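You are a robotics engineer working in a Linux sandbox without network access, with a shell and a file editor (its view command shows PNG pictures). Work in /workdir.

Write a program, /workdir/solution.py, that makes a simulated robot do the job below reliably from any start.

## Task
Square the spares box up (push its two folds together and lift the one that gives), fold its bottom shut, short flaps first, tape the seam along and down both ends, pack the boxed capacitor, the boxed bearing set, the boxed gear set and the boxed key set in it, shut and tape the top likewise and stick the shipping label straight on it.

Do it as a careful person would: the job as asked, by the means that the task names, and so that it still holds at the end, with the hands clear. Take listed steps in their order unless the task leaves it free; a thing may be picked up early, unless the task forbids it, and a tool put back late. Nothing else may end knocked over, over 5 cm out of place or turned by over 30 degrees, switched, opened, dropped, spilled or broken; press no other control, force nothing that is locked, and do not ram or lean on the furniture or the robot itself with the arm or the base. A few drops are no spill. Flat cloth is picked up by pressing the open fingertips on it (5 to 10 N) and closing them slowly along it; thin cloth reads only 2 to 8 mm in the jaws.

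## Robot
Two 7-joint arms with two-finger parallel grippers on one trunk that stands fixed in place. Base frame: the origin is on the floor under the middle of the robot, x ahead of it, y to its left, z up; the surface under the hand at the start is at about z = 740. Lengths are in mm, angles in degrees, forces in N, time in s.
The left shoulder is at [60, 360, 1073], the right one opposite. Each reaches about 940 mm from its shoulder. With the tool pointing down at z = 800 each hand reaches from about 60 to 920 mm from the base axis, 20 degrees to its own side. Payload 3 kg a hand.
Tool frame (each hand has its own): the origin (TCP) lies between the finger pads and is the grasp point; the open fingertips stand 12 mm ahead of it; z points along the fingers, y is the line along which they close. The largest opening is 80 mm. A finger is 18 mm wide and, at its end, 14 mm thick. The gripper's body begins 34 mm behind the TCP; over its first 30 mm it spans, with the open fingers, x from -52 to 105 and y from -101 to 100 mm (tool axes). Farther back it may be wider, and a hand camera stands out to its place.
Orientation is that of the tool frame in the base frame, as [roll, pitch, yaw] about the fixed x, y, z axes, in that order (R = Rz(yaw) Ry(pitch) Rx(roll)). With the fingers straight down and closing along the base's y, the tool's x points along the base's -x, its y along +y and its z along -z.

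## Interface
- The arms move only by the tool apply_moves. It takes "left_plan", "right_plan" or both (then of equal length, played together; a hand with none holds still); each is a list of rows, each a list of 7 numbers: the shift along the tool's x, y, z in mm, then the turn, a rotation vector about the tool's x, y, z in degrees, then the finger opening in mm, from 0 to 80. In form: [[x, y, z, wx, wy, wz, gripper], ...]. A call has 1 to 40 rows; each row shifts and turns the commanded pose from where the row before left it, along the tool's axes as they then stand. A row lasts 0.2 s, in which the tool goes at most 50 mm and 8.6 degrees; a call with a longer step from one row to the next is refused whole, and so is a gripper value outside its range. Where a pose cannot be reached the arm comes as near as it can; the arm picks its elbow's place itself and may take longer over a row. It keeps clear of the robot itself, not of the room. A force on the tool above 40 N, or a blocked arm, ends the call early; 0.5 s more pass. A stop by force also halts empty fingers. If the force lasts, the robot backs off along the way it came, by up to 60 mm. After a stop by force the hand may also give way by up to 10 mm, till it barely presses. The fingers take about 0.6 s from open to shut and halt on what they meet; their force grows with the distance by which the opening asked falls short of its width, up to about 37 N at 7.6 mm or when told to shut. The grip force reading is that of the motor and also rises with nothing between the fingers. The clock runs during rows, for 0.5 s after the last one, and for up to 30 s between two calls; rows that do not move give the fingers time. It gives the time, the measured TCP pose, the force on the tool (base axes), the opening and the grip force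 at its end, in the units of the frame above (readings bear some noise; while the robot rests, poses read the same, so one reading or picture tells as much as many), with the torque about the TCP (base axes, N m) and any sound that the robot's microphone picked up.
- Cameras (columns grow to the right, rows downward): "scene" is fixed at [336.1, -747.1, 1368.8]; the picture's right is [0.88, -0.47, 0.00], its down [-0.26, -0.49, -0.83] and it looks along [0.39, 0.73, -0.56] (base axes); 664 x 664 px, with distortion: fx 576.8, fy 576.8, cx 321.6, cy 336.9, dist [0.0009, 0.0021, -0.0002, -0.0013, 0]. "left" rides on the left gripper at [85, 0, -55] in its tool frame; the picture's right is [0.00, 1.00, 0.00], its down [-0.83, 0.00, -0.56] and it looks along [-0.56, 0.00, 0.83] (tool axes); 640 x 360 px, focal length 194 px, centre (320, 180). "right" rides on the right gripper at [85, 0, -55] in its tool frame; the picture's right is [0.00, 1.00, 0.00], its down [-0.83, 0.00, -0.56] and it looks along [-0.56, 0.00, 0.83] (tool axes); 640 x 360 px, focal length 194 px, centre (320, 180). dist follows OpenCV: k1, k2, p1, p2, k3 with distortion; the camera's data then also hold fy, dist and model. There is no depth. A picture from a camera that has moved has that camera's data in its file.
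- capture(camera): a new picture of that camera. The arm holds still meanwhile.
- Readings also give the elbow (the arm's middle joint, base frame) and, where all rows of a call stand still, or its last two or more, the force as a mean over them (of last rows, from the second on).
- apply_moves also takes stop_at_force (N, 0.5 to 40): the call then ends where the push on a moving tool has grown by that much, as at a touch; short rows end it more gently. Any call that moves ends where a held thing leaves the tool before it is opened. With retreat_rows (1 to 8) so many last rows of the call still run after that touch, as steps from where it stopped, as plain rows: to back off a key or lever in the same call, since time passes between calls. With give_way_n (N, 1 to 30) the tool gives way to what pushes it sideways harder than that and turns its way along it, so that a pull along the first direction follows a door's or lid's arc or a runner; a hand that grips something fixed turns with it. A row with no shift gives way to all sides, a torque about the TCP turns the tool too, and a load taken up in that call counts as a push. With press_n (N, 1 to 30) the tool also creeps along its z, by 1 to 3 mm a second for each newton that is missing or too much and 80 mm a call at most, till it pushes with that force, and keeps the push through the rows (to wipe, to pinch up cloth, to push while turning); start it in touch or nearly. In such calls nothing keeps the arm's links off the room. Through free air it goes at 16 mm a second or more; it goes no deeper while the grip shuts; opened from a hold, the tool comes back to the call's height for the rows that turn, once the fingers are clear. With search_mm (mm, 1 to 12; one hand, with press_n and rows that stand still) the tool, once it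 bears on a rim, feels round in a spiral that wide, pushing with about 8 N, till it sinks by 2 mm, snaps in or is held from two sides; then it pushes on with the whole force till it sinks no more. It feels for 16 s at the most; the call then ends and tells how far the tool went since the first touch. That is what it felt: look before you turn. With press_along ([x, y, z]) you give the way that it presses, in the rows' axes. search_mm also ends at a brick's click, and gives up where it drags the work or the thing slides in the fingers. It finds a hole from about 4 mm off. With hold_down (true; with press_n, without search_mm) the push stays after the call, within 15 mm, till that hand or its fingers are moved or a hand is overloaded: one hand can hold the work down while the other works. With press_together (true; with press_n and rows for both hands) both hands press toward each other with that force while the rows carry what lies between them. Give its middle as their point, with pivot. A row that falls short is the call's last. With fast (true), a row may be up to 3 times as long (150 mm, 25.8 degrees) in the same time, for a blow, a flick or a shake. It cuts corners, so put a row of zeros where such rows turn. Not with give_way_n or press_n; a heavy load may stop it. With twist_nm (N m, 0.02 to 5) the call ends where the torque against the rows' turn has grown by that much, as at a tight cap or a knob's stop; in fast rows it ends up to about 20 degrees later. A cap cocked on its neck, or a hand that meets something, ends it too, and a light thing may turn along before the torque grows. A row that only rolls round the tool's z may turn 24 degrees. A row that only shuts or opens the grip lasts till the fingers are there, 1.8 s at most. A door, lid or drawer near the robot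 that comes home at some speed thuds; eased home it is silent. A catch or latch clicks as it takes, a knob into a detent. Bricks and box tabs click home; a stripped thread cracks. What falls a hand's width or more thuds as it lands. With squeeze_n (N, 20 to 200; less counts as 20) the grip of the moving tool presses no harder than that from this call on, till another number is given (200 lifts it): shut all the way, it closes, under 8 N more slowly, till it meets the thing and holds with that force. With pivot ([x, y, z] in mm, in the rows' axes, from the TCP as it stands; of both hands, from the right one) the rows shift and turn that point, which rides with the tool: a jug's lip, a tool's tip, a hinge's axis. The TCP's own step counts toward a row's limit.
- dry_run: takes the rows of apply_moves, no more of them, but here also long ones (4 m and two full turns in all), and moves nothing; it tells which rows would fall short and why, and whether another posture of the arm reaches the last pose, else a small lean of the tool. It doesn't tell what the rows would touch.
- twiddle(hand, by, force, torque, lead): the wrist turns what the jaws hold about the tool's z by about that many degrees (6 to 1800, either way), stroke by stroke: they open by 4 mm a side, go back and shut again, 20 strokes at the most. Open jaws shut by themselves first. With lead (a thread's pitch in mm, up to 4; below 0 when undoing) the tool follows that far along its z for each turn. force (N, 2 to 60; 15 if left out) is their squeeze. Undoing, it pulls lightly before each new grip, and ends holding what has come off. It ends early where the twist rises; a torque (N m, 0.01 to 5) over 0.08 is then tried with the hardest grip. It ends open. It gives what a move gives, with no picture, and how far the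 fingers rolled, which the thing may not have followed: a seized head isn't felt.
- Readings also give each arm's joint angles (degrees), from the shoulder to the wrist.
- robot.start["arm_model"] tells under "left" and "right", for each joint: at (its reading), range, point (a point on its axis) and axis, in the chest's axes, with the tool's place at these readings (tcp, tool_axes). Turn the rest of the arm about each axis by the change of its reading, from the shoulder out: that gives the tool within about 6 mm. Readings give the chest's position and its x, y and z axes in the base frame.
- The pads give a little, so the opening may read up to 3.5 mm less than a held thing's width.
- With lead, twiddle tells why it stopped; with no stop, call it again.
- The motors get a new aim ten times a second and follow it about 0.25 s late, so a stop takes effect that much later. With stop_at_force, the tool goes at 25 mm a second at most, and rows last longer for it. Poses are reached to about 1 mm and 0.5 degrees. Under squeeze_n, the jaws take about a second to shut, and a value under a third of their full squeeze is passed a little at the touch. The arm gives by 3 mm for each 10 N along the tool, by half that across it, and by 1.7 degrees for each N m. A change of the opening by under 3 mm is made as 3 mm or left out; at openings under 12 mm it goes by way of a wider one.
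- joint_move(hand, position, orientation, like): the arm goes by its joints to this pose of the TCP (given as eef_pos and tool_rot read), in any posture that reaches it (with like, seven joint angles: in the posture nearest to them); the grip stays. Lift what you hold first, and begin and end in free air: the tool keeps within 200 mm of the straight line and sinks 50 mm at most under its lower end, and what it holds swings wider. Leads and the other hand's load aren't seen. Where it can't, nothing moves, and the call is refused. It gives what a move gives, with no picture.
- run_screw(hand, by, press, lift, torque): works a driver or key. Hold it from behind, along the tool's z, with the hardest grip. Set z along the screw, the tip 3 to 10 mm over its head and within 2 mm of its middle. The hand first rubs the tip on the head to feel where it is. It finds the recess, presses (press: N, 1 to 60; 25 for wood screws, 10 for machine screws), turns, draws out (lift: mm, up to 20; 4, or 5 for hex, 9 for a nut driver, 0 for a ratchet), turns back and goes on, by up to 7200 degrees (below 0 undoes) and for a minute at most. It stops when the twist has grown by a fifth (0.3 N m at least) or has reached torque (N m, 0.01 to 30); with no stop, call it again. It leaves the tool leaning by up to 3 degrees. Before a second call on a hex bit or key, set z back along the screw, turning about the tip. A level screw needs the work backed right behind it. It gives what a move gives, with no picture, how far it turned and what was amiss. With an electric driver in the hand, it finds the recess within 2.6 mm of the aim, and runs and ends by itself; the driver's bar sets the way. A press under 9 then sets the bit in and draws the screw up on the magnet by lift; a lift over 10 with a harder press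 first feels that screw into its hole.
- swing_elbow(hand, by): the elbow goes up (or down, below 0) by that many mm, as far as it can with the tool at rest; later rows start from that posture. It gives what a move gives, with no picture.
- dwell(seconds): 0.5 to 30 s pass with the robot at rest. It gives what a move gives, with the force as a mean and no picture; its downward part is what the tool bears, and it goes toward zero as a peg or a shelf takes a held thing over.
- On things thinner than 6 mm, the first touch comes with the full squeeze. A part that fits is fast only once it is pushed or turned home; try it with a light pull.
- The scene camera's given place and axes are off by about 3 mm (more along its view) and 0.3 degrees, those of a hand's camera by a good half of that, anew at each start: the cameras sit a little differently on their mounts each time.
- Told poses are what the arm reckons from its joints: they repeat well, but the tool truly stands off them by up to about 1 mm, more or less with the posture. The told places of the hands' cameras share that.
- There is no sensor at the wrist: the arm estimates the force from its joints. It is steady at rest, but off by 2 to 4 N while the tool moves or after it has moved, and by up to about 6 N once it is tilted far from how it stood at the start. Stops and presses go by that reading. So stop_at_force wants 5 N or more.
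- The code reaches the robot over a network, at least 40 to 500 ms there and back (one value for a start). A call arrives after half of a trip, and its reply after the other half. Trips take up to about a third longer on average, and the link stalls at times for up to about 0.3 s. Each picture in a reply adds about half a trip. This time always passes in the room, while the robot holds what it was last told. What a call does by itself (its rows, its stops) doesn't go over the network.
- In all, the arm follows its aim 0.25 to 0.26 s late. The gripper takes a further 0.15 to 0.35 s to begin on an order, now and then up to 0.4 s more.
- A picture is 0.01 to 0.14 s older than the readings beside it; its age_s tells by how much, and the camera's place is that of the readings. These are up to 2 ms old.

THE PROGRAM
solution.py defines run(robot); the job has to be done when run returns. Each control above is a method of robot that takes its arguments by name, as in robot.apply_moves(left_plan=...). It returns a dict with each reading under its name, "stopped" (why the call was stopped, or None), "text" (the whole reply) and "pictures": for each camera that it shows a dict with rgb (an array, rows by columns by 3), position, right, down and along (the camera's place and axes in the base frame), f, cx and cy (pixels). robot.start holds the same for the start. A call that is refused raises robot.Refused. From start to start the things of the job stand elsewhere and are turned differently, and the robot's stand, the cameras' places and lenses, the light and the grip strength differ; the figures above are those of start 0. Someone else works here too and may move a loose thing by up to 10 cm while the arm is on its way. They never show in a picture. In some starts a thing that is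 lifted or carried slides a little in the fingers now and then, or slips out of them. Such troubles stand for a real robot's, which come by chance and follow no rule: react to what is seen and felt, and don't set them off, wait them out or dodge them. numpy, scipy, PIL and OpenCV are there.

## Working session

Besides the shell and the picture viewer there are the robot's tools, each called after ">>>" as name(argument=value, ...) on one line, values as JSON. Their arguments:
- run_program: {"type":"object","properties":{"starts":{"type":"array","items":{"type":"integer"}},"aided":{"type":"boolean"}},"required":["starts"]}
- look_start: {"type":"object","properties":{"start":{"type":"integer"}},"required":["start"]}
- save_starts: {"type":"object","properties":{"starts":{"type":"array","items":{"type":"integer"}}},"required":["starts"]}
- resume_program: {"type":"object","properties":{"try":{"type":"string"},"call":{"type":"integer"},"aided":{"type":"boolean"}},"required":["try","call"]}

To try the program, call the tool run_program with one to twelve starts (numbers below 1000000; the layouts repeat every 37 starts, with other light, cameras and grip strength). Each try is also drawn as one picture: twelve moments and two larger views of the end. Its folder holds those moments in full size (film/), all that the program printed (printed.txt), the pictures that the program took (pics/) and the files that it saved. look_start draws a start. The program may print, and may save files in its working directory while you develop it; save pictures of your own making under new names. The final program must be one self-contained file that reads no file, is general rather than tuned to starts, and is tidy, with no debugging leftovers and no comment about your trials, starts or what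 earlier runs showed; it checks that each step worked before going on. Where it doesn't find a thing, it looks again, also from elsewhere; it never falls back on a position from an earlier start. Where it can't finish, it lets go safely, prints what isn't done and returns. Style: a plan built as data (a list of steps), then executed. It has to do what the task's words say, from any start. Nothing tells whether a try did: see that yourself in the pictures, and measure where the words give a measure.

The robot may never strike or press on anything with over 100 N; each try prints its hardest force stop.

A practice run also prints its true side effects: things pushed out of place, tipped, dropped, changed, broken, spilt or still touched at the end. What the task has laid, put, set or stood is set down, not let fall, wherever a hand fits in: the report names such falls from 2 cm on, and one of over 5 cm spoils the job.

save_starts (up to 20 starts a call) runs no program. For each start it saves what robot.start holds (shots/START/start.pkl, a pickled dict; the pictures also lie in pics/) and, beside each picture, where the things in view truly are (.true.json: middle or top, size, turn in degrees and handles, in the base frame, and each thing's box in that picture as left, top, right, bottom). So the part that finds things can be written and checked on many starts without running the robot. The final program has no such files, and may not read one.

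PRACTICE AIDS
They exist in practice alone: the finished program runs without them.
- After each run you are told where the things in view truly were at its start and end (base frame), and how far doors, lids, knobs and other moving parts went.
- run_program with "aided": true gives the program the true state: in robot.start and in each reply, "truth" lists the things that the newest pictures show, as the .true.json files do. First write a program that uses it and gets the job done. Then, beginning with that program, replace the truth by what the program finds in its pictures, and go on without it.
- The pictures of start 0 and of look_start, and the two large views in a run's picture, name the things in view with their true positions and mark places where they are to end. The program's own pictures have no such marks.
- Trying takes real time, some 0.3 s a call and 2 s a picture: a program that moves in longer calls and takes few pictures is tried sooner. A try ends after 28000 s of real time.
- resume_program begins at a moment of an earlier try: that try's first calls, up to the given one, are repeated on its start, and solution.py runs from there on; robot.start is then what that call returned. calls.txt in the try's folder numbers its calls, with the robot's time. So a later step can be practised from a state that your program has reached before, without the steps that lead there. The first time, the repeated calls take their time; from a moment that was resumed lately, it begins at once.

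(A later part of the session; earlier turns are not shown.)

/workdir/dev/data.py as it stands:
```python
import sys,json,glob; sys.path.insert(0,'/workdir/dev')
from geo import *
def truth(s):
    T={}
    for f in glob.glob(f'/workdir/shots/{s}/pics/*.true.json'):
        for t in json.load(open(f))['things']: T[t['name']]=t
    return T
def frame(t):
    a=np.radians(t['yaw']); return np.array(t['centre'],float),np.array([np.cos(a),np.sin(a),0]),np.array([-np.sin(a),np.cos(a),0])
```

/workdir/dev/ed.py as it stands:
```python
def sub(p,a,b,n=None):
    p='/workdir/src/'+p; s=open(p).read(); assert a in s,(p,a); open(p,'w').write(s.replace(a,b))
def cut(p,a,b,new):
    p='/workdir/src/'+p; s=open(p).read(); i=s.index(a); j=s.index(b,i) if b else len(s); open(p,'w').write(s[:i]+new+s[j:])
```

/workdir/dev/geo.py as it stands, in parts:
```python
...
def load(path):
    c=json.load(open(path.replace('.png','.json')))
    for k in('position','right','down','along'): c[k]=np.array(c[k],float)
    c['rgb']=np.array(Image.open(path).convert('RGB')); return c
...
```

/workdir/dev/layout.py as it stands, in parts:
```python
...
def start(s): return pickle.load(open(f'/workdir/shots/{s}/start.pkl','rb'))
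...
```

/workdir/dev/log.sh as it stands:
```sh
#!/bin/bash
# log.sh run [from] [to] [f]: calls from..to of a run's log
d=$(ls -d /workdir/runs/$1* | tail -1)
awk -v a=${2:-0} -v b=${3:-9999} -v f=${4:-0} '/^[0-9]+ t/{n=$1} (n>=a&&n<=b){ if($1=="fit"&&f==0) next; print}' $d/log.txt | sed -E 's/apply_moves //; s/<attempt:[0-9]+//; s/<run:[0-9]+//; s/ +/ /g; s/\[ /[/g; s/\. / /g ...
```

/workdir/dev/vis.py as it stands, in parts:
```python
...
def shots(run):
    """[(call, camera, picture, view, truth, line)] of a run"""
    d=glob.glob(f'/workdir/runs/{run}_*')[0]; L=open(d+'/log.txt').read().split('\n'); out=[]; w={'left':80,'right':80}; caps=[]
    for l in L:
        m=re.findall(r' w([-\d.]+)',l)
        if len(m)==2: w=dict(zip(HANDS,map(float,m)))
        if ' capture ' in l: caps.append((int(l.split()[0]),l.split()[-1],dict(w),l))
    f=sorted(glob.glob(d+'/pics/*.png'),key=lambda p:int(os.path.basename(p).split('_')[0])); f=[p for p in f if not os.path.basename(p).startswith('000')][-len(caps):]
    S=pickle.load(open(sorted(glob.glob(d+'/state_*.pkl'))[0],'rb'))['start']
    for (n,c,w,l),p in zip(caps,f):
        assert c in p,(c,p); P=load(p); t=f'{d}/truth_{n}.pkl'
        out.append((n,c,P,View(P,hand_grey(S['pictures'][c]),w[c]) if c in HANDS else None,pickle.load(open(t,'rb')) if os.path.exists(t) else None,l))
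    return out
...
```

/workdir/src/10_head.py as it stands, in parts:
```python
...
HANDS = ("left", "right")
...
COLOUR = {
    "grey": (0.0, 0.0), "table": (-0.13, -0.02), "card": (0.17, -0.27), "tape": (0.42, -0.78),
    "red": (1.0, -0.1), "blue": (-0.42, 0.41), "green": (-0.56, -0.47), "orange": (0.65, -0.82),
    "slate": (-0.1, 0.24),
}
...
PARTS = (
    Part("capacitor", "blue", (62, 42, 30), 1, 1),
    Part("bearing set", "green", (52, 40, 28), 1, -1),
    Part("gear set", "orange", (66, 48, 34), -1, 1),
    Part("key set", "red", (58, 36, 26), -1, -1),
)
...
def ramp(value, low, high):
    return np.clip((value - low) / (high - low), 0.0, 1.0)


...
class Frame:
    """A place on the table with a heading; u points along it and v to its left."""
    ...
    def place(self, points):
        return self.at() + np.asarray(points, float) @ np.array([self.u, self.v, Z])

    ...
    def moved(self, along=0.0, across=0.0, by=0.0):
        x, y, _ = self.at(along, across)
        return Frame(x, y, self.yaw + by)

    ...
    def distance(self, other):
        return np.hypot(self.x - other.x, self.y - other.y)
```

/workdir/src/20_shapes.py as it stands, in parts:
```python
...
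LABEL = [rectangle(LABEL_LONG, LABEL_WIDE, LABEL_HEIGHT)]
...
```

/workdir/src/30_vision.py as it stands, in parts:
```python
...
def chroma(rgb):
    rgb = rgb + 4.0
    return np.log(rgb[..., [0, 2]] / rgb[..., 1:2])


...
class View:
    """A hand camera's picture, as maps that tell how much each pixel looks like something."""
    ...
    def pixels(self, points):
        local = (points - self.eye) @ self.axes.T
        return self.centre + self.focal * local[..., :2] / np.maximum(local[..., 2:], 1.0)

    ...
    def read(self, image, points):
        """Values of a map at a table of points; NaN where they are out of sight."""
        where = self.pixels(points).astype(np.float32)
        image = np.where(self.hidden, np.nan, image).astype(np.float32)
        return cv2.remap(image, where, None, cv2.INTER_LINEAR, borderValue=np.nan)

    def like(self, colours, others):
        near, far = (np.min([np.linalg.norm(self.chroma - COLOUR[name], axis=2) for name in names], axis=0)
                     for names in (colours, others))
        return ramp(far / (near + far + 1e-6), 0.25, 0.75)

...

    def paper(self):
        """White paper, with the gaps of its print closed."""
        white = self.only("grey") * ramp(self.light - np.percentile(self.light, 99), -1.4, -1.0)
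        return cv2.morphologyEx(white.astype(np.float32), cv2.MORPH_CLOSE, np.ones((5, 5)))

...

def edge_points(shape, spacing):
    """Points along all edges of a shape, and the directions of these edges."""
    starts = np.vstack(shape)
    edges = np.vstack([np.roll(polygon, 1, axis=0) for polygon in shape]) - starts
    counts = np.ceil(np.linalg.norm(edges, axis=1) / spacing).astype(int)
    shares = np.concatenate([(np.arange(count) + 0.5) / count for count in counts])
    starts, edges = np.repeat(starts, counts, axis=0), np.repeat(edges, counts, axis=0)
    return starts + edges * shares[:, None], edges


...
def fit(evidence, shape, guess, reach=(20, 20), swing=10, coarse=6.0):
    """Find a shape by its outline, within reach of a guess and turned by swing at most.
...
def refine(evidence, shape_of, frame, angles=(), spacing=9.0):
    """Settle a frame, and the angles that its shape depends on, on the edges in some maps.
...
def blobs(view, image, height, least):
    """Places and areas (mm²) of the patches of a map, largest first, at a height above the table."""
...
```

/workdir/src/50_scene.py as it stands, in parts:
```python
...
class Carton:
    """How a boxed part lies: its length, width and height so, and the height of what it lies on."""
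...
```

>>> run_program(starts=[5,17,28,35], aided=true)

```text
start 5: the program ran to its end; ended at 38 s after 18 calls; force stops 0; side effects: none; picture: runs/052_start5/film.png
truly, at the start (base frame, mm): spares box middle [550.0, -41.0, 742.0], turned -116.0 degrees; boxed capacitor middle [643.0, 406.0, 767.0], turned -102.0 degrees; spares box inside top [510.0, -21.0, 818.0], turned -116.0 degrees; boxed bearing set middle [622.0, 306.0, 766.0], turned -96.0 degrees; boxed gear set middle [747.0, 388.0, 769.0], turned -107.0 degrees; boxed key set middle [735.0, 286.0, 765.0], turned -90.0 degrees; shipping label middle [736.0, -181.0, 815.0], turned -103.0 degrees; spares box back top flap middle [563.0, -215.0, 751.0], turned to 0.0 degrees (shut 90.0, open 0.0); spares box back wall middle [483.0, -175.0, 751.0], turned to 178.0 degrees (shut 90.0, open 0.0); spares box front top flap middle [630.0, -80.0, 742.0], turned to 0.0 degrees (shut 90.0, open 0.0); spares box left top flap middle [642.0, -47.0, 748.0], turned to 0.0 degrees (shut 90.0, open 0.0); spares box left wall middle [566.0, -9.0, 748.0], turned to 2.0 degrees (shut 90.0, open 0.0); spares box right top flap middle [544.0, -244.0, 744.0], turned to -0.0 degrees (shut 90.0, open 0.0); spares box right wall middle [468.0, -207.0, 744.0], turned to 2.0 degrees (shut 90.0, open 0.0); spares box back bottom flap middle [404.0, -136.0, 751.0], turned to 0.0 degrees (shut 90.0, open 0.0); spares box front bottom flap middle [470.0, -1.0, 742.0], turned to 0.0 degrees (shut 90.0, open 0.0)
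truly, at the end (base frame, mm): boxed capacitor middle [643.0, 406.0, 767.0], turned -102.0 degrees; spares box inside top [510.0, -21.0, 818.0], turned -116.0 degrees; boxed bearing set middle [622.0, 306.0, 766.0], turned -96.0 degrees; boxed gear set middle [747.0, 388.0, 769.0], turned -107.0 degrees; boxed key set middle [735.0, 286.0, 765.0], turned -90.0 degrees; shipping label middle [736.0, -181.0, 815.0], turned -103.0 degrees; label feeder middle [762.0, -187.0, 777.0], turned -103.0 degrees; spares box front top flap middle [630.0, -80.0, 742.0], turned to 0.0 degrees (shut 90.0, open 0.0); spares box left top flap middle [642.0, -47.0, 748.0], turned to 0.0 degrees (shut 90.0, open 0.0); spares box back top flap middle [563.0, -215.0, 751.0], turned to 0.0 degrees (shut 90.0, open 0.0); spares box left wall middle [566.0, -9.0, 748.0], turned to 2.0 degrees (shut 90.0, open 0.0); spares box right top flap middle [544.0, -244.0, 744.0], turned to -0.0 degrees (shut 90.0, open 0.0); spares box back wall middle [483.0, -175.0, 751.0], turned to 178.0 degrees (shut 90.0, open 0.0); spares box right wall middle [468.0, -207.0, 744.0], turned to 2.0 degrees (shut 90.0, open 0.0); spares box left bottom flap middle [489.0, 28.0, 748.0], turned to 0.0 degrees (shut 90.0, open 0.0); spares box front bottom flap middle [470.0, -1.0, 742.0], turned to 0.0 degrees (shut 90.0, open 0.0)
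truly, parts that move: spares box back top flap turns from 90 (shut) to 0 (open) degrees: 0 at the start, 0 to 0 on the way, 0 at the end; spares box back wall turns from 90 (shut) to 0 (open) degrees: 178 at the start, 178 to 178 on the way, 178 at the end; spares box front top flap turns from 90 (shut) to 0 (open) degrees: 0 at the start, 0 to 0 on the way, 0 at the end; spares box left top flap turns from 90 (shut) to 0 (open) degrees: 0 at the start, 0 to 0 on the way, 0 at the end; spares box left wall turns from 90 (shut) to 0 (open) degrees: 2 at the start, 2 to 2 on the way, 2 at the end; spares box right top flap turns from 90 (shut) to 0 (open) degrees: -0 at the start, -0 to -0 on the way, -0 at the end; spares box right wall turns from 90 (shut) to 0 (open) degrees: 2 at the start, 2 to 2 on the way, 2 at the end; spares box back bottom flap turns from 90 (shut) to 0 (open) degrees: 0 at the start, 0 to 0 on the way, 0 at the end
0@0 collect t38 
end @ 18

start 17: the program ran to its end; ended at 32 s after 15 calls; force stops 0; side effects: none; picture: runs/052_start17/film.png
truly, at the start (base frame, mm): spares box middle [726.0, -21.0, 742.0], turned -84.0 degrees; boxed capacitor middle [707.0, 300.0, 767.0], turned -79.0 degrees; spares box inside top [682.0, -25.0, 818.0], turned -84.0 degrees; boxed bearing set middle [725.0, 200.0, 766.0], turned -74.0 degrees; boxed gear set middle [809.0, 323.0, 769.0], turned -84.0 degrees; boxed key set middle [838.0, 224.0, 765.0], turned -68.0 degrees; shipping label middle [949.0, -295.0, 815.0], turned -90.0 degrees; spares box back bottom flap middle [653.0, -179.0, 751.0], turned to 0.0 degrees (shut 90.0, open 0.0); spares box right bottom flap middle [661.0, -213.0, 744.0], turned to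 -0.0 degrees (shut 90.0, open 0.0); spares box back wall middle [742.0, -170.0, 751.0], turned to 178.0 degrees (shut 90.0, open 0.0); spares box right wall middle [745.0, -205.0, 744.0], turned to 2.0 degrees (shut 90.0, open 0.0); spares box front bottom flap middle [638.0, -30.0, 742.0], turned to 0.0 degrees (shut 90.0, open 0.0); spares box left bottom flap middle [638.0, 6.0, 748.0], turned to 0.0 degrees (shut 90.0, open 0.0); spares box left wall middle [722.0, 14.0, 748.0], turned to 2.0 degrees (shut 90.0, open 0.0); spares box back top flap middle [830.0, -160.0, 751.0], turned to 0.0 degrees (shut 90.0, open 0.0); spares box right top flap middle [830.0, -196.0, 744.0], turned to -0.0 degrees (shut 90.0, open 0.0)
truly, at the end (base frame, mm): spares box middle [726.0, -21.0, 742.0], turned -84.0 degrees; boxed capacitor middle [707.0, 300.0, 767.0], turned -79.0 degrees; spares box inside top [682.0, -25.0, 818.0], turned -84.0 degrees; boxed bearing set middle [725.0, 200.0, 766.0], turned -74.0 degrees; boxed gear set middle [809.0, 323.0, 769.0], turned -84.0 degrees; boxed key set middle [838.0, 224.0, 765.0], turned -68.0 degrees; shipping label middle [949.0, -295.0, 815.0], turned -90.0 degrees; spares box right top flap middle [830.0, -196.0, 744.0], turned to -0.0 degrees (shut 90.0, open 0.0); spares box right wall middle [745.0, -205.0, 744.0], turned to 2.0 degrees (shut 90.0, open 0.0); spares box back top flap middle [830.0, -160.0, 751.0], turned to 0.0 degrees (shut 90.0, open 0.0); spares box back wall middle [742.0, -170.0, 751.0], turned to 178.0 degrees (shut 90.0, open 0.0); label feeder middle [975.0, -295.0, 777.0], turned -90.0 degrees; red tape gun middle [736.0, -439.0, 769.0], turned 0.0 degrees; spares box right bottom flap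 middle [661.0, -213.0, 744.0], turned to -0.0 degrees (shut 90.0, open 0.0); spares box back bottom flap middle [653.0, -179.0, 751.0], turned to 0.0 degrees (shut 90.0, open 0.0); spares box front top flap middle [814.0, -11.0, 742.0], turned to 0.0 degrees (shut 90.0, open 0.0)
truly, parts that move: spares box back bottom flap turns from 90 (shut) to 0 (open) degrees: 0 at the start, 0 to 0 on the way, 0 at the end; spares box right bottom flap turns from 90 (shut) to 0 (open) degrees: -0 at the start, -0 to -0 on the way, -0 at the end; spares box back wall turns from 90 (shut) to 0 (open) degrees: 178 at the start, 178 to 178 on the way, 178 at the end; spares box right wall turns from 90 (shut) to 0 (open) degrees: 2 at the start, 2 to 2 on the way, 2 at the end; spares box front bottom flap turns from 90 (shut) to 0 (open) degrees: 0 at the start, 0 to 0 on the way, 0 at the end; spares box left bottom flap turns from 90 (shut) to 0 (open) degrees: 0 at the start, 0 to 0 on the way, 0 at the end; spares box left wall turns from 90 (shut) to 0 (open) degrees: 2 at the start, 2 to 2 on the way, 2 at the end; spares box back top flap turns from 90 (shut) to 0 (open) degrees: 0 at the start, 0 to 0 on the way, 0 at the end
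collect: the right hand stopped (out of reach)
0@0 collect t32 
end @ 15

start 28: the program ran to its end; ended at 31 s after 16 calls; force stops 0; side effects: none; picture: runs/052_start28/film.png
truly, at the start (base frame, mm): boxed capacitor middle [748.0, 340.0, 767.0], turned -94.0 degrees; spares box inside top [650.0, -53.0, 818.0], turned -111.0 degrees; boxed bearing set middle [741.0, 238.0, 766.0], turned -88.0 degrees; boxed gear set middle [853.0, 337.0, 769.0], turned -99.0 degrees; boxed key set middle [856.0, 234.0, 765.0], turned -82.0 degrees; shipping label middle [901.0, -241.0, 815.0], turned -69.0 degrees; spares box back bottom flap middle [554.0, -177.0, 751.0], turned to 0.0 degrees (shut 90.0, open 0.0); spares box right bottom flap middle [545.0, -211.0, 744.0], turned to -0.0 degrees (shut 90.0, open 0.0); spares box back wall middle [637.0, -209.0, 751.0], turned to 178.0 degrees (shut 90.0, open 0.0); spares box front bottom flap middle [608.0, -37.0, 742.0], turned to 0.0 degrees (shut 90.0, open 0.0); spares box right wall middle [624.0, -242.0, 744.0], turned to 2.0 degrees (shut 90.0, open 0.0); spares box left bottom flap middle [625.0, -6.0, 748.0], turned to 0.0 degrees (shut 90.0, open 0.0); spares box left wall middle [704.0, -37.0, 748.0], turned to 2.0 degrees (shut 90.0, open 0.0); spares box back top flap middle [719.0, -241.0, 751.0], turned to 0.0 degrees (shut 90.0, open 0.0); spares box right top flap middle [703.0, -273.0, 744.0], turned to -0.0 degrees (shut 90.0, open 0.0); spares box front top flap middle [774.0, -102.0, 742.0], turned to 0.0 degrees (shut 90.0, open 0.0)
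truly, at the end (base frame, mm): spares box middle [691.0, -70.0, 742.0], turned -111.0 degrees; boxed capacitor middle [748.0, 340.0, 767.0], turned -94.0 degrees; spares box inside top [650.0, -53.0, 818.0], turned -111.0 degrees; boxed bearing set middle [741.0, 238.0, 766.0], turned -88.0 degrees; boxed gear set middle [853.0, 337.0, 769.0], turned -99.0 degrees; boxed key set middle [856.0, 234.0, 765.0], turned -82.0 degrees; shipping label middle [901.0, -241.0, 815.0], turned -69.0 degrees; label feeder middle [925.0, -231.0, 777.0], turned -69.0 degrees; spares box back top flap middle [719.0, -241.0, 751.0], turned to 0.0 degrees (shut 90.0, open 0.0); spares box right top flap middle [703.0, -273.0, 744.0], turned to -0.0 degrees (shut 90.0, open 0.0); spares box front top flap middle [774.0, -102.0, 742.0], turned to 0.0 degrees (shut 90.0, open 0.0); spares box left top flap middle [783.0, -68.0, 748.0], turned to 0.0 degrees (shut 90.0, open 0.0); spares box back wall middle [637.0, -209.0, 751.0], turned to 178.0 degrees (shut 90.0, open 0.0); red tape gun middle [774.0, -458.0, 769.0], turned 17.0 degrees; spares box right wall middle [624.0, -242.0, 744.0], turned to 2.0 degrees (shut 90.0, open 0.0); spares box left wall middle [704.0, -37.0, 748.0], turned to 2.0 degrees (shut 90.0, open 0.0)
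truly, parts that move: spares box back bottom flap turns from 90 (shut) to 0 (open) degrees: 0 at the start, 0 to 0 on the way, 0 at the end; spares box right bottom flap turns from 90 (shut) to 0 (open) degrees: -0 at the start, -0 to -0 on the way, -0 at the end; spares box back wall turns from 90 (shut) to 0 (open) degrees: 178 at the start, 178 to 178 on the way, 178 at the end; spares box front bottom flap turns from 90 (shut) to 0 (open) degrees: 0 at the start, 0 to 0 on the way, 0 at the end; spares box right wall turns from 90 (shut) to 0 (open) degrees: 2 at the start, 2 to 2 on the way, 2 at the end; spares box left bottom flap turns from 90 (shut) to 0 (open) degrees: 0 at the start, 0 to 0 on the way, 0 at the end; spares box left wall turns from 90 (shut) to 0 (open) degrees: 2 at the start, 2 to 2 on the way, 2 at the end; spares box back top flap turns from 90 (shut) to 0 (open) degrees: 0 at the start, 0 to 0 on the way, 0 at the end
0@0 collect t31 
end @ 16

start 35: the program ran to its end; ended at 40 s after 16 calls; force stops 0; side effects: none; picture: runs/052_start35/film.png
truly, at the start (base frame, mm): spares box middle [675.0, -120.0, 742.0], turned -90.0 degrees; boxed capacitor middle [797.0, 250.0, 767.0], turned -123.0 degrees; spares box inside top [630.0, -120.0, 818.0], turned -90.0 degrees; boxed bearing set middle [741.0, 165.0, 766.0], turned -118.0 degrees; boxed gear set middle [886.0, 195.0, 769.0], turned -128.0 degrees; boxed key set middle [839.0, 104.0, 765.0], turned -112.0 degrees; shipping label middle [899.0, -345.0, 815.0], turned -90.0 degrees; spares box back bottom flap middle [586.0, -270.0, 751.0], turned to 0.0 degrees (shut 90.0, open 0.0); spares box back wall middle [675.0, -270.0, 751.0], turned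 to 178.0 degrees (shut 90.0, open 0.0); red tape gun middle [686.0, -490.0, 769.0], turned 0.0 degrees; spares box back top flap middle [764.0, -270.0, 751.0], turned to 0.0 degrees (shut 90.0, open 0.0); spares box front bottom flap middle [586.0, -120.0, 742.0], turned to 0.0 degrees (shut 90.0, open 0.0); spares box left bottom flap middle [590.0, -85.0, 748.0], turned to 0.0 degrees (shut 90.0, open 0.0); spares box left wall middle [675.0, -85.0, 748.0], turned to 2.0 degrees (shut 90.0, open 0.0); spares box front top flap middle [764.0, -120.0, 742.0], turned to 0.0 degrees (shut 90.0, open 0.0); spares box left top flap middle [760.0, -85.0, 748.0], turned to 0.0 degrees (shut 90.0, open 0.0)
truly, at the end (base frame, mm): spares box middle [675.0, -120.0, 742.0], turned -90.0 degrees; boxed capacitor middle [797.0, 250.0, 767.0], turned -123.0 degrees; boxed bearing set middle [741.0, 165.0, 766.0], turned -118.0 degrees; boxed gear set middle [886.0, 195.0, 769.0], turned -128.0 degrees; boxed key set middle [839.0, 104.0, 765.0], turned -112.0 degrees; shipping label middle [899.0, -345.0, 815.0], turned -90.0 degrees; label feeder middle [925.0, -345.0, 777.0], turned -90.0 degrees; spares box back top flap middle [764.0, -270.0, 751.0], turned to 0.0 degrees (shut 90.0, open 0.0); spares box back wall middle [675.0, -270.0, 751.0], turned to 178.0 degrees (shut 90.0, open 0.0); red tape gun middle [686.0, -490.0, 769.0], turned 0.0 degrees; spares box front top flap middle [764.0, -120.0, 742.0], turned to 0.0 degrees (shut 90.0, open 0.0); spares box left top flap middle [760.0, -85.0, 748.0], turned to 0.0 degrees (shut 90.0, open 0.0); spares box back bottom flap middle [586.0, -270.0, 751.0], turned to 0.0 degrees (shut 90.0, open 0.0); spares box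 left wall middle [675.0, -85.0, 748.0], turned to 2.0 degrees (shut 90.0, open 0.0); packing leaflet middle [1145.0, -145.0, 873.0], turned -90.0 degrees
truly, parts that move: spares box back bottom flap turns from 90 (shut) to 0 (open) degrees: 0 at the start, 0 to 0 on the way, 0 at the end; spares box back wall turns from 90 (shut) to 0 (open) degrees: 178 at the start, 178 to 178 on the way, 178 at the end; spares box back top flap turns from 90 (shut) to 0 (open) degrees: 0 at the start, 0 to 0 on the way, 0 at the end; spares box front bottom flap turns from 90 (shut) to 0 (open) degrees: 0 at the start, 0 to 0 on the way, 0 at the end; spares box left bottom flap turns from 90 (shut) to 0 (open) degrees: 0 at the start, 0 to 0 on the way, 0 at the end; spares box left wall turns from 90 (shut) to 0 (open) degrees: 2 at the start, 2 to 2 on the way, 2 at the end; spares box front top flap turns from 90 (shut) to 0 (open) degrees: 0 at the start, 0 to 0 on the way, 0 at the end; spares box left top flap turns from 90 (shut) to 0 (open) degrees: 0 at the start, 0 to 0 on the way, 0 at the end
0@0 collect t39 
end @ 16
```

```bash
cd /workdir && cat > /tmp/s.py <<'EOF'
import glob,cv2,numpy as np
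rows=[]
for s in (5,17,28,35):
    f=sorted(glob.glob(f'/workdir/runs/052_start{s}/pics/*.png')); f=[p for p in f if '/000_' not in p]
    ims=[cv2.imread(p)[:, 120:520] for p in (f[0],f[1],f[3],f[-1])]
    rows.append(np.hstack(ims))
cv2.imwrite('/workdir/v/a.png',np.vstack(rows))
EOF
python3 /tmp/s.py; dev/log.sh 052_start17 12 20
```

```text
12 t26.3 joint_move swing:607<travel:624<collect:1558 | l [440.1 330.7 1099.7] F[-0.7 0.3 0.1] w80.2 | r [805.9 -327.1 1059.9] F[-1.8 -1 -0.6] w80.2
13 t28.4 travel:628<collect:1558 | l [440.1 330.5 1099.7] F[-1 -0.2 0.3] w80.2 | r [847.6 -260.6 1003.8] F[-2.3 0.4 -1.3] w80.2
 >> right hand out of reach, approached as far as the arm can: row 6 (row 6: the arm is stretched; short by 29.0 mm and 0.0 degrees)
14 t30.1 grip:590<let_go:1453 | l [440.1 330.7 1099.6] F[-0.9 -0.3 0.4] w60.0 | r [847.6 -260.6 1003.3] F[-2.2 0.6 -0.5] w60.0
15 t31.5 rise:602<let_go:1454 | l [439.9 330.6 1099.7] F[-1 0.8 0.3] w60.0 | r [800.7 -266.1 1059.5] F[-2.1 -0.8 -0.5] w60.0
```

View /workdir/v/a.png

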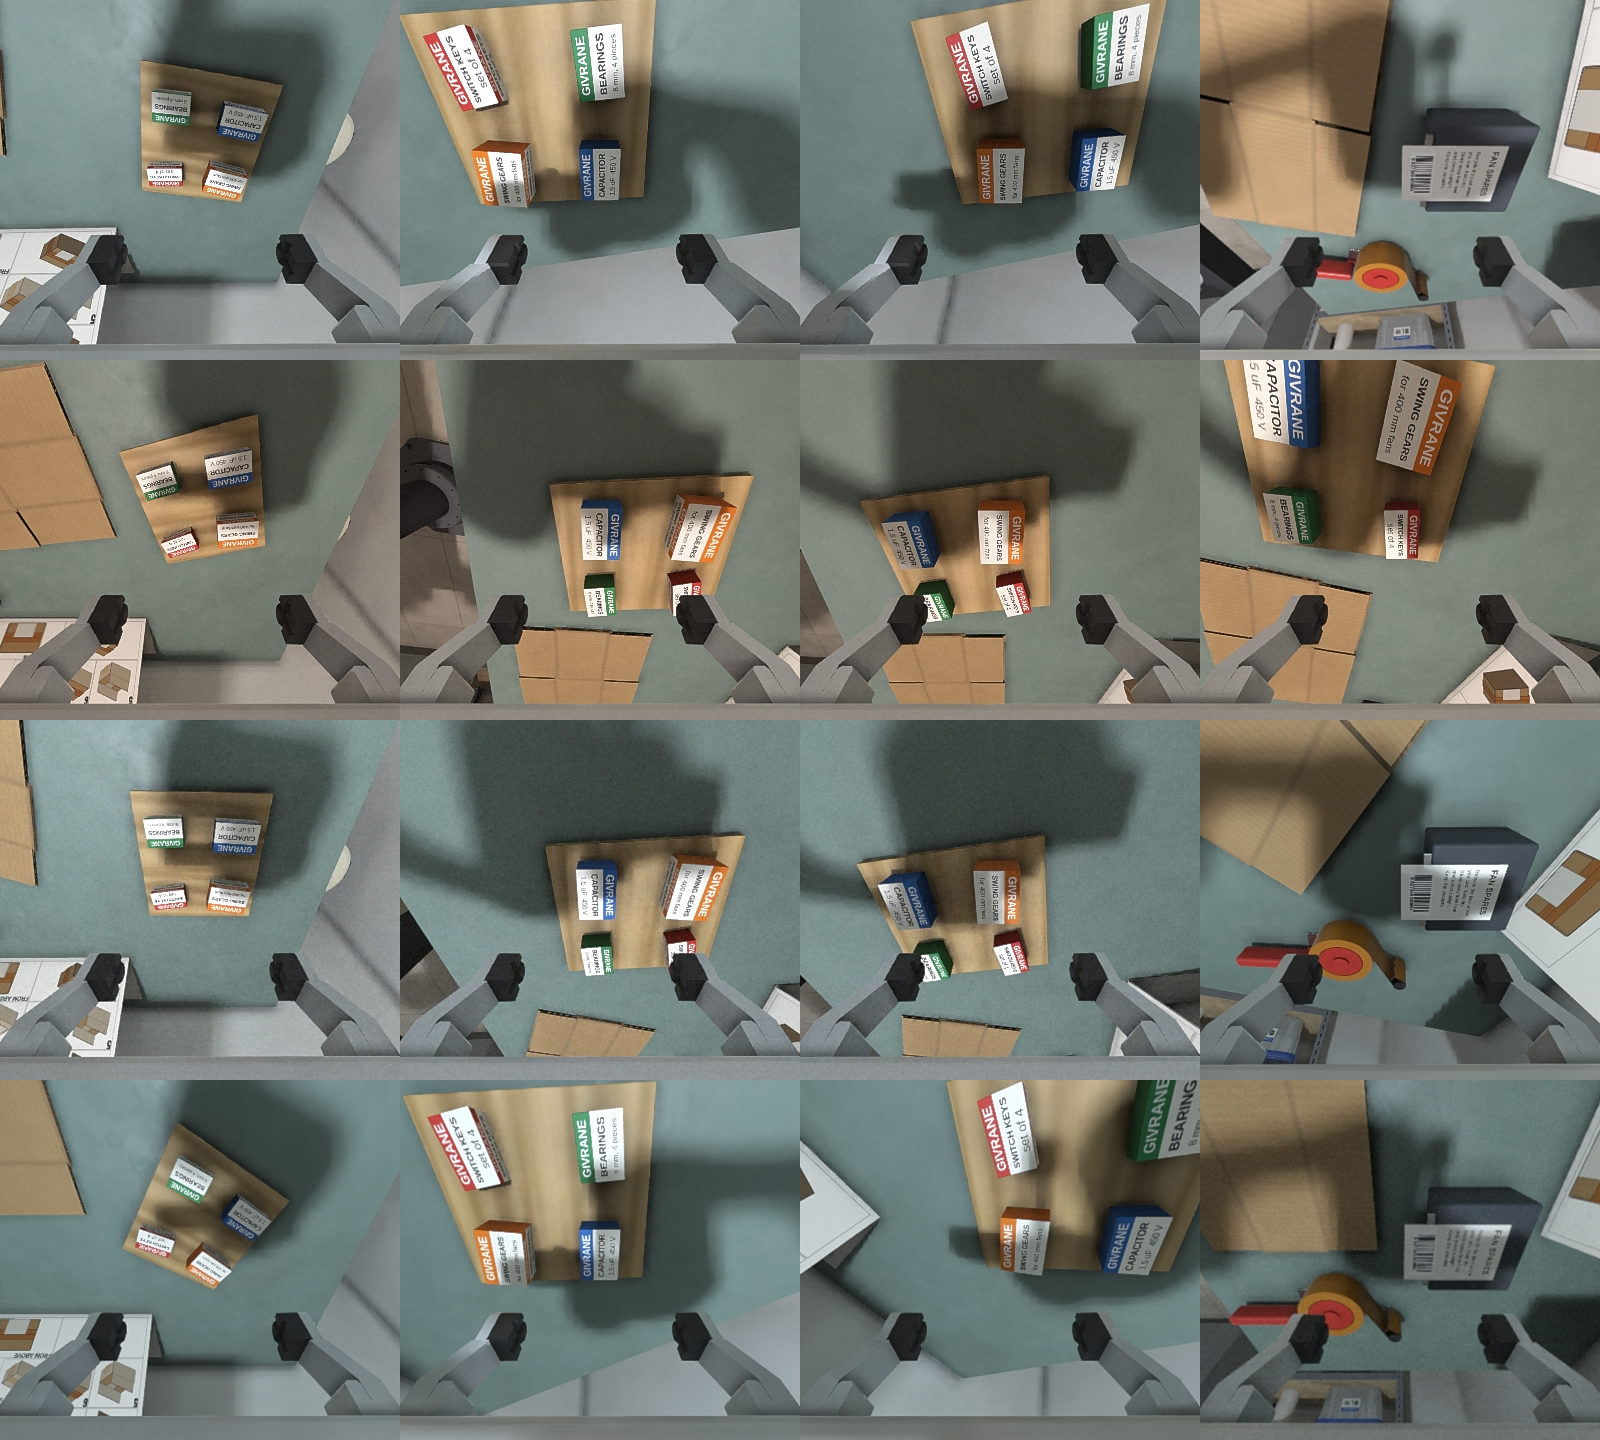

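```bash
cd /workdir && sed -i "s#d=glob.glob(f'/workdir/runs/{run}_\*')\[0\]; L=open#d=glob.glob(f'/workdir/runs/{run}' if 'start' in run else f'/workdir/runs/{run}_*')[0]; L=open#" dev/vis.py && cat > /tmp/c.py <<'EOF'
import sys; sys.path.insert(0,'/workdir/dev'); from layout import *
np.set_printoptions(precision=2,suppress=True)
for s in (5,17,28,35):
    S=shots(f'052_start{s}'); T={t['name']:t for t in pickle.load(open(f'/workdir/runs/052_start{s}/state_0.pkl','rb'))['start']['truth']}
    for k,part in enumerate(PARTS):
        v=S[1+k][3]; f=fr(T['boxed '+part.name]); L,W,H=part.size
        def med(al,ac,z):
            g=f.place([[(a,b,z) for a in al] for b in ac]); return np.array([np.nanmedian(v.read(m,g)) for m in (v.chroma[...,0],v.chroma[...,1],v.light)])
        al=np.linspace(-L/2+3,L/2-3,20)
        print(s,part.colour,'+v',med(al,[W/2-2,W/2-3],12+H),'-v',med(al,np.arange(-W/2+2,0),12+H),'board',med(al,[W/2+18,-W/2-18],12))
    v=S[2][3]; h=cv2.calcHist([v.chroma],[0,1],None,[40,40],[-.4,0,-.2,.2]); i,j=np.unravel_index(h.argmax(),h.shape); print('  table',-.4+i*.01,-.2+j*.01)
    if len(S)>5:
        v=S[5][3]; f=fr(T['shipping label'],90)
        print('  label',med(np.arange(-50,50),[-34,34],75),'feeder',med(np.arange(65,80),[-20,20],75))
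EOF
python3 /tmp/c.py; cat /tmp/t.py | head -30
```

```text
5 blue +v [-0.31  0.37  4.43] -v [ 0.02 -0.04  4.93] board [ 0.2  -0.34  4.21]
5 green +v [-0.49 -0.33  4.18] -v [ 0.03 -0.03  4.93] board [ 0.2  -0.33  4.2 ]
5 orange +v [ 0.57 -0.66  4.25] -v [ 0.03 -0.04  4.84] board [ 0.2  -0.32  4.24]
5 red +v [ 0.56 -0.05  4.41] -v [ 0.03 -0.05  4.79] board [ 0.22 -0.35  4.11]
  table -0.12 -0.020000000000000018
  label [-0.03  0.01  5.05] feeder [-0.09  0.11  4.06]
17 blue +v [-0.23  0.28  4.73] -v [-0.02 -0.    5.35] board [ 0.15 -0.28  4.92]
17 green +v [-0.24 -0.19  4.43] -v [ 0.   -0.04  4.93] board [ 0.16 -0.31  4.52]
17 orange +v [ 0.39 -0.41  4.82] -v [-0.02  0.    5.38] board [ 0.18 -0.34  4.25]
17 red +v [ 0.35 -0.04  4.58] -v [-0.02 -0.01  5.28] board [ 0.19 -0.36  4.15]
  table -0.14 -0.04000000000000001
28 blue +v [ 0.13 -0.18  4.92] -v [ 0.01 -0.01  5.42] board [ 0.15 -0.29  4.66]
28 green +v [ 0.06 -0.31  4.68] -v [ 0.01 -0.01  5.29] board [ 0.15 -0.27  4.85]
28 orange +v [ 0.19 -0.29  4.87] -v [ 0.   -0.04  4.89] board [ 0.16 -0.28  4.43]
28 red +v [ 0.31 -0.26  4.51] -v [ 0.   -0.01  5.28] board [ 0.17 -0.28  4.73]
  table -0.15000000000000002 -0.03
  label [0.01 0.   5.12] feeder [-0.06  0.1   4.25]
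35 blue +v [-0.33  0.4   4.63] -v [-0.   -0.01  4.92] board [ 0.18 -0.33  4.18]
35 green +v [-0.49 -0.34  3.97] -v [-0.   -0.02  4.82] board [ 0.16 -0.29  4.29]
35 orange +v [ 0.49 -0.57  4.41] -v [-0.   -0.02  4.83] board [ 0.16 -0.28  4.34]
35 red +v [ 0.66 -0.07  4.05] -v [-0.   -0.02  4.72] board [ 0.18 -0.33  4.05]
  table -0.16000000000000003 -0.010000000000000009
  label [ 0.   -0.02  4.79] feeder [-0.06  0.09  3.73]
import sys; sys.path.insert(0,'/workdir/dev'); from layout import *
import time
ims=[]
for s in range(37):
    T=truth(s); V=views(s); v=V['left']; out=[]; t0=time.time(); tot=0
    for p in PARTS:
        t=T.get('boxed '+p.name); m=v.carton(p.colour); tot=tot+m
        f,q=fit([(v,m)],cuboid(*p.size[:2],12,12+p.size[2]),Frame(660,150,0),(280,400),90,12)
        out.append((err(f,*t['centre'][:2],t['yaw'],180).round().astype(int).tolist() if t else None,round(float(q),2)))
    f,q=fit([(V[h],V[h].paper()) for h in HANDS],LABEL,FEEDER.region,FEEDER.reach,50,12); t=T['shipping label']
    print(s,*[f'{a}{b}'.replace(' ','') for a,b in out],'L',err(f,*t['centre'][:2],t['yaw']+90).round(),round(q,2))
    if s%6==0: ims.append(np.hstack([start(s)['pictures']['left']['rgb'][:,:420],np.dstack([(tot.clip(0,1)*255)[:,:420]]*2+[v.paper()[:,:420]*255]).astype(np.uint8)])[:260])
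cv2.imwrite('/workdir/v/a.png',np.vstack([np.hstack(ims[i:i+2]) for i in (0,2,4)])[...,::-1])
```

```bash
cd /workdir && cat > /tmp/e.py <<'EOF'
from ed import *
cut('30_vision.py','    def paper(self):','def edge_points','''    def tinted(self, colour):
        return self.like([colour], [name for name in COLOUR if name not in (colour, "tape")])

    def paper(self, behind):
        """White paper in front of some colours, with the gaps of its print closed."""
        return smoothed(self.like(["grey"], behind))

    def label(self):
        bright = ramp(self.light - cv2.dilate(self.light, np.ones((25, 25))), -0.9, -0.4)
        return smoothed(self.like(["grey"], ["table", "card", "slate"]) * bright)

    def carton(self, colour):
        """A boxed part of a colour, with the white labels that it bears."""
        return smoothed(self.like(["grey", colour], [name for name in COLOUR if name not in ("grey", "slate", "tape", colour)]))


def smoothed(image):
    """A map without its narrow gaps and its thin lines."""
    image = cv2.morphologyEx(image.astype(np.float32), cv2.MORPH_CLOSE, np.ones((3, 3)))
    return cv2.morphologyEx(image, cv2.MORPH_OPEN, np.ones((3, 3)))


''')
sub('10_head.py','"red": (1.0, -0.1), "blue": (-0.42, 0.41), "green": (-0.56, -0.47), "orange": (0.65, -0.82),\n    "slate": (-0.1, 0.24),','"red": (0.9, -0.1), "blue": (-0.42, 0.45), "green": (-0.54, -0.42), "orange": (0.62, -0.74),\n    "slate": (-0.08, 0.14),')
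EOF
PYTHONPATH=dev python3 /tmp/e.py; cat > /tmp/t.py <<'EOF'
import sys; sys.path.insert(0,'/workdir/dev'); from layout import *
import time
def find_part(view,part):
    evidence=[(view,view.carton(part.colour))]; found=[]
    L,W,H=part.size
    for blob in blobs(view,view.tinted(part.colour),35,100)[:3]:
        for size in ((L,W,H),(L,H,W),(W,H,L)):
            c=Carton(size,12)
            f,q0=fit(evidence,c.shape,Frame(*blob[:2],0),(40,40),90,7)
            f,_,q=refine(evidence,lambda:c.shape,f,spacing=4)
            found.append((q*q0,q,q0,size,f))
    return sorted(found,key=lambda x:-x[0])
ims=[]
for s in (5,17,28,35):
    S=shots(f'052_start{s}'); T={t['name']:t for t in pickle.load(open(f'/workdir/runs/052_start{s}/state_0.pkl','rb'))['start']['truth']}
    row=[]
    for k,part in enumerate(PARTS):
        t=T['boxed '+part.name]; o=''
        for v in (S[0][3],S[1+k][3]):
            t0=time.time(); F=find_part(v,part)
            if not F: o+=' none'; continue
            g=[x for x in F if x[3]==part.size][0]; r=[x for x in F if x[3]!=part.size][0]; w=[x for x in F if x[4].distance(g[4])>50]
            o+=f" | {err(g[4],*t['centre'][:2],t['yaw'],180)} q{g[1]:.2f}*{g[2]:.2f} other {r[1]:.2f}*{r[2]:.2f} wrong {w[0][0] if w else 0:.2f} {time.time()-t0:.1f}s"
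        print(s,part.colour,o)
        row.append((np.dstack([v.carton(part.colour)]*2+[v.tinted(part.colour)])*255)[:260,170:470].astype(np.uint8))
    if len(S)>5:
        v=S[5][3]; t=T['shipping label']; e=[(v,v.label())]; f,q=fit(e,LABEL,fr(t,90).moved(30,30,10),(120,120),45,8); f,_,q2=refine(e,lambda:LABEL,f,spacing=5); print('  label',err(f,*t['centre'][:2],t['yaw']+90),q,q2)
    row.append((np.dstack([v.label()]*3)*255)[:260,170:470].astype(np.uint8)); ims.append(np.hstack(row))
cv2.imwrite('/workdir/v/a.png',np.vstack(ims))
EOF
python3 /tmp/t.py
```

```text
5 blue  none | [-0.  -1.5  0.2] q0.92*0.88 other 0.63*0.60 wrong 0.00 0.3s
5 green  none | [-5.6 -5.1 88. ] q0.54*0.45 other 0.70*0.69 wrong 0.00 0.3s
5 orange  | [-1.2  0.  -0.7] q0.73*0.59 other 0.68*0.52 wrong 0.28 0.8s | [-0.3 -2.2  0.5] q0.91*0.86 other 0.69*0.50 wrong 0.00 0.2s
5 red  none | [ 0.3 -1.4  0. ] q0.96*0.88 other 0.63*0.60 wrong 0.00 0.3s
  label [ 0.4 -0.2 -0.3] 0.934863535563151 0.8621758882557965
17 blue  | [ 0.7 -0.3 -0.6] q0.95*0.92 other 0.92*0.83 wrong 0.00 0.2s | [ 0.9  1.1 -1.1] q0.91*0.91 other 0.64*0.60 wrong 0.00 0.2s
17 green  | [ 2.4 -1.   0.6] q0.76*0.67 other 0.74*0.59 wrong 0.00 0.2s | [ 5.7  5.7 87.7] q0.51*0.45 other 0.69*0.65 wrong 0.00 0.2s
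17 orange  | [ 305.1 -589.8   43.5] q0.68*0.74 other 0.59*0.66 wrong 0.00 0.2s | [ 1.6  0.2 -1.3] q0.95*0.89 other 0.60*0.59 wrong 0.00 0.2s
17 red  none | [ 1.1  0.  -1.7] q0.96*0.80 other 0.64*0.62 wrong 0.00 0.2s
28 blue  none | [-3.4  2.7  0.3] q0.94*0.89 other 0.63*0.65 wrong 0.00 0.2s
28 green  | [-1.5 -1.8  0.5] q0.90*0.78 other 0.84*0.68 wrong 0.00 0.2s | [ 1.9  6.3 86.4] q0.50*0.44 other 0.67*0.62 wrong 0.00 0.2s
28 orange  | [ 198.4 -528.4    9. ] q0.63*0.41 other 0.51*0.46 wrong 0.00 0.2s | [-3.8  2.9 -0.5] q0.90*0.80 other 0.64*0.39 wrong 0.00 0.2s
28 red  none | [-3.7  1.6 -2.1] q0.94*0.88 other 0.65*0.64 wrong 0.00 0.2s
  label [-2.3  0.8  0.3] 0.9464199490017361 0.9137650169204503
35 blue  | [-1.5 -0.7  0.6] q0.92*0.88 other 0.71*0.60 wrong 0.00 0.2s | [-0.9 -0.8 -0.7] q0.91*0.91 other 0.68*0.64 wrong 0.00 0.2s
35 green  none | [-0.4  0.8 -0.5] q0.92*0.81 other 0.70*0.57 wrong 0.00 0.2s
35 orange  | [-0.7 -0.1 -0.1] q0.75*0.65 other 0.66*0.54 wrong 0.00 0.2s | [0.1 0.8 0.8] q0.92*0.91 other 0.69*0.70 wrong 0.00 0.2s
35 red  none | [-0.6  1.3  0.7] q0.92*0.84 other 0.70*0.67 wrong 0.00 0.2s
  label [ 1.1  0.8 -0. ] 0.9592753092447917 0.8216280427549331
```

View /workdir/v/a.png

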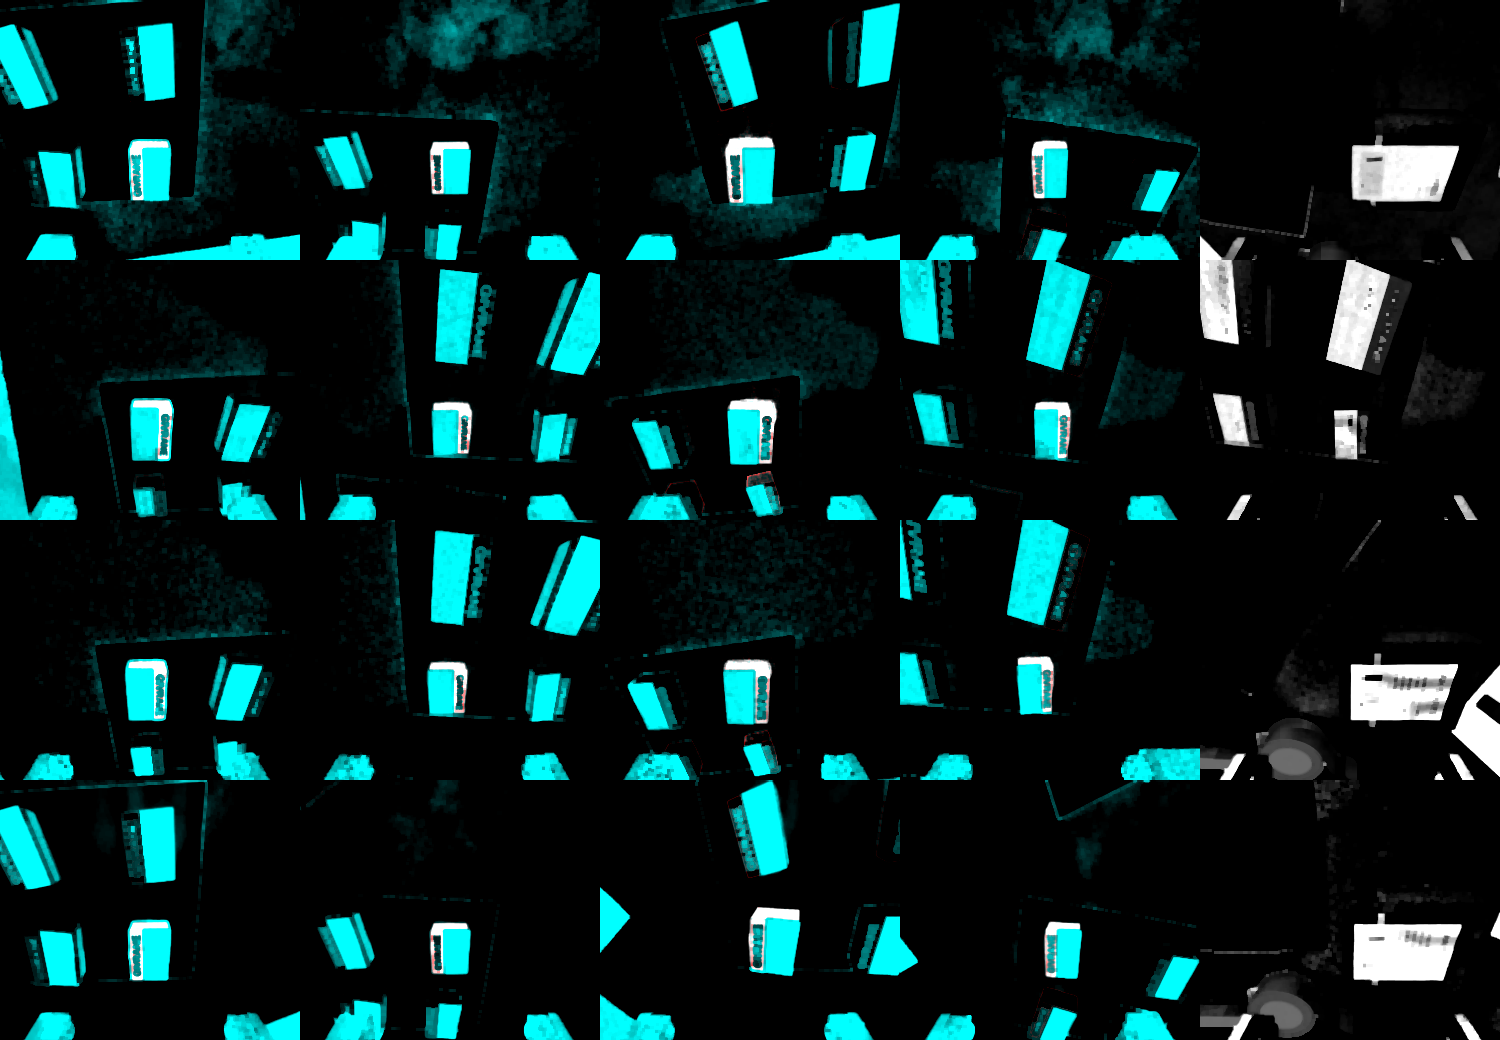

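```bash
cd /workdir && cat > /tmp/f.py <<'EOF'
import sys; sys.path.insert(0,'/workdir/dev'); from layout import *
ims=[]
for s in (0,5,8,17,28,35):
    S=start(s); row=[]
    for h in HANDS:
        P=S['pictures'][h]; v=View(P,0,80); R=Rotation.from_euler('xyz',S[h+'_tool_rot'],degrees=True).as_matrix(); p=np.array(S[h+'_eef_pos'])
        print(s,h,P['f'],P['cx'],P['cy'],((v.eye-p)@R).round(2).tolist(),(v.axes@R).round(4).tolist()[2],S[h+'_width'],[k for k in P if k not in('rgb','position','right','down','along','f','cx','cy')])
        im=cv2.resize(P['rgb'][215:300,180:460],None,fx=3,fy=3,interpolation=cv2.INTER_CUBIC)
        for y in (-40,40):
            for x in (-9,9):
                q=(v.pixels(p+R@[x,y,12])-(180,215)+.5)*3; cv2.circle(im,tuple(q.round().astype(int)),2,(255,0,0),-1)
        row.append(im)
    ims.append(np.hstack(row))
cv2.imwrite('/workdir/v/a.png',np.vstack(ims)[...,::-1])
EOF
python3 /tmp/f.py
```

```text
0 left 193.9 320.0 180.0 [85.8, 0.85, -54.1] [-0.5617, -0.0003, 0.8273] 79.9 ['age_s']
0 right 193.9 320.0 180.0 [85.3, 0.4, -55.6] [-0.5615, -0.0002, 0.8275] 79.9 ['age_s']
5 left 193.9 320.0 180.0 [84.4, 0.8, -54.4] [-0.5615, -0.0002, 0.8275] 80.0 ['age_s']
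5 right 193.9 320.0 180.0 [84.6, 0.1, -55.3] [-0.5619, 0.0001, 0.8272] 80.0 ['age_s']
8 left 193.9 320.0 180.0 [85.6, 1.25, -54.3] [-0.5614, -0.0013, 0.8276] 79.9 ['age_s']
8 right 193.9 320.0 180.0 [84.9, 0.4, -55.65] [-0.5615, 0.0003, 0.8275] 79.9 ['age_s']
17 left 193.9 320.0 180.0 [84.2, -0.85, -54.2] [-0.5631, -0.0014, 0.8264] 80.2 ['age_s']
17 right 193.9 320.0 180.0 [84.9, -0.55, -55.45] [-0.5622, -0.0012, 0.827] 80.2 ['age_s']
28 left 193.9 320.0 180.0 [85.4, 1.0, -54.45] [-0.5615, -0.0008, 0.8275] 80.0 ['age_s']
28 right 193.9 320.0 180.0 [85.2, 0.45, -55.2] [-0.5621, -0.0007, 0.8271] 80.0 ['age_s']
35 left 193.9 320.0 180.0 [86.09, 0.3, -54.05] [-0.5628, 0.0005, 0.8266] 79.9 ['age_s']
35 right 193.9 320.0 180.0 [85.3, 0.1, -55.2] [-0.5622, 0.0012, 0.8269] 79.9 ['age_s']
```

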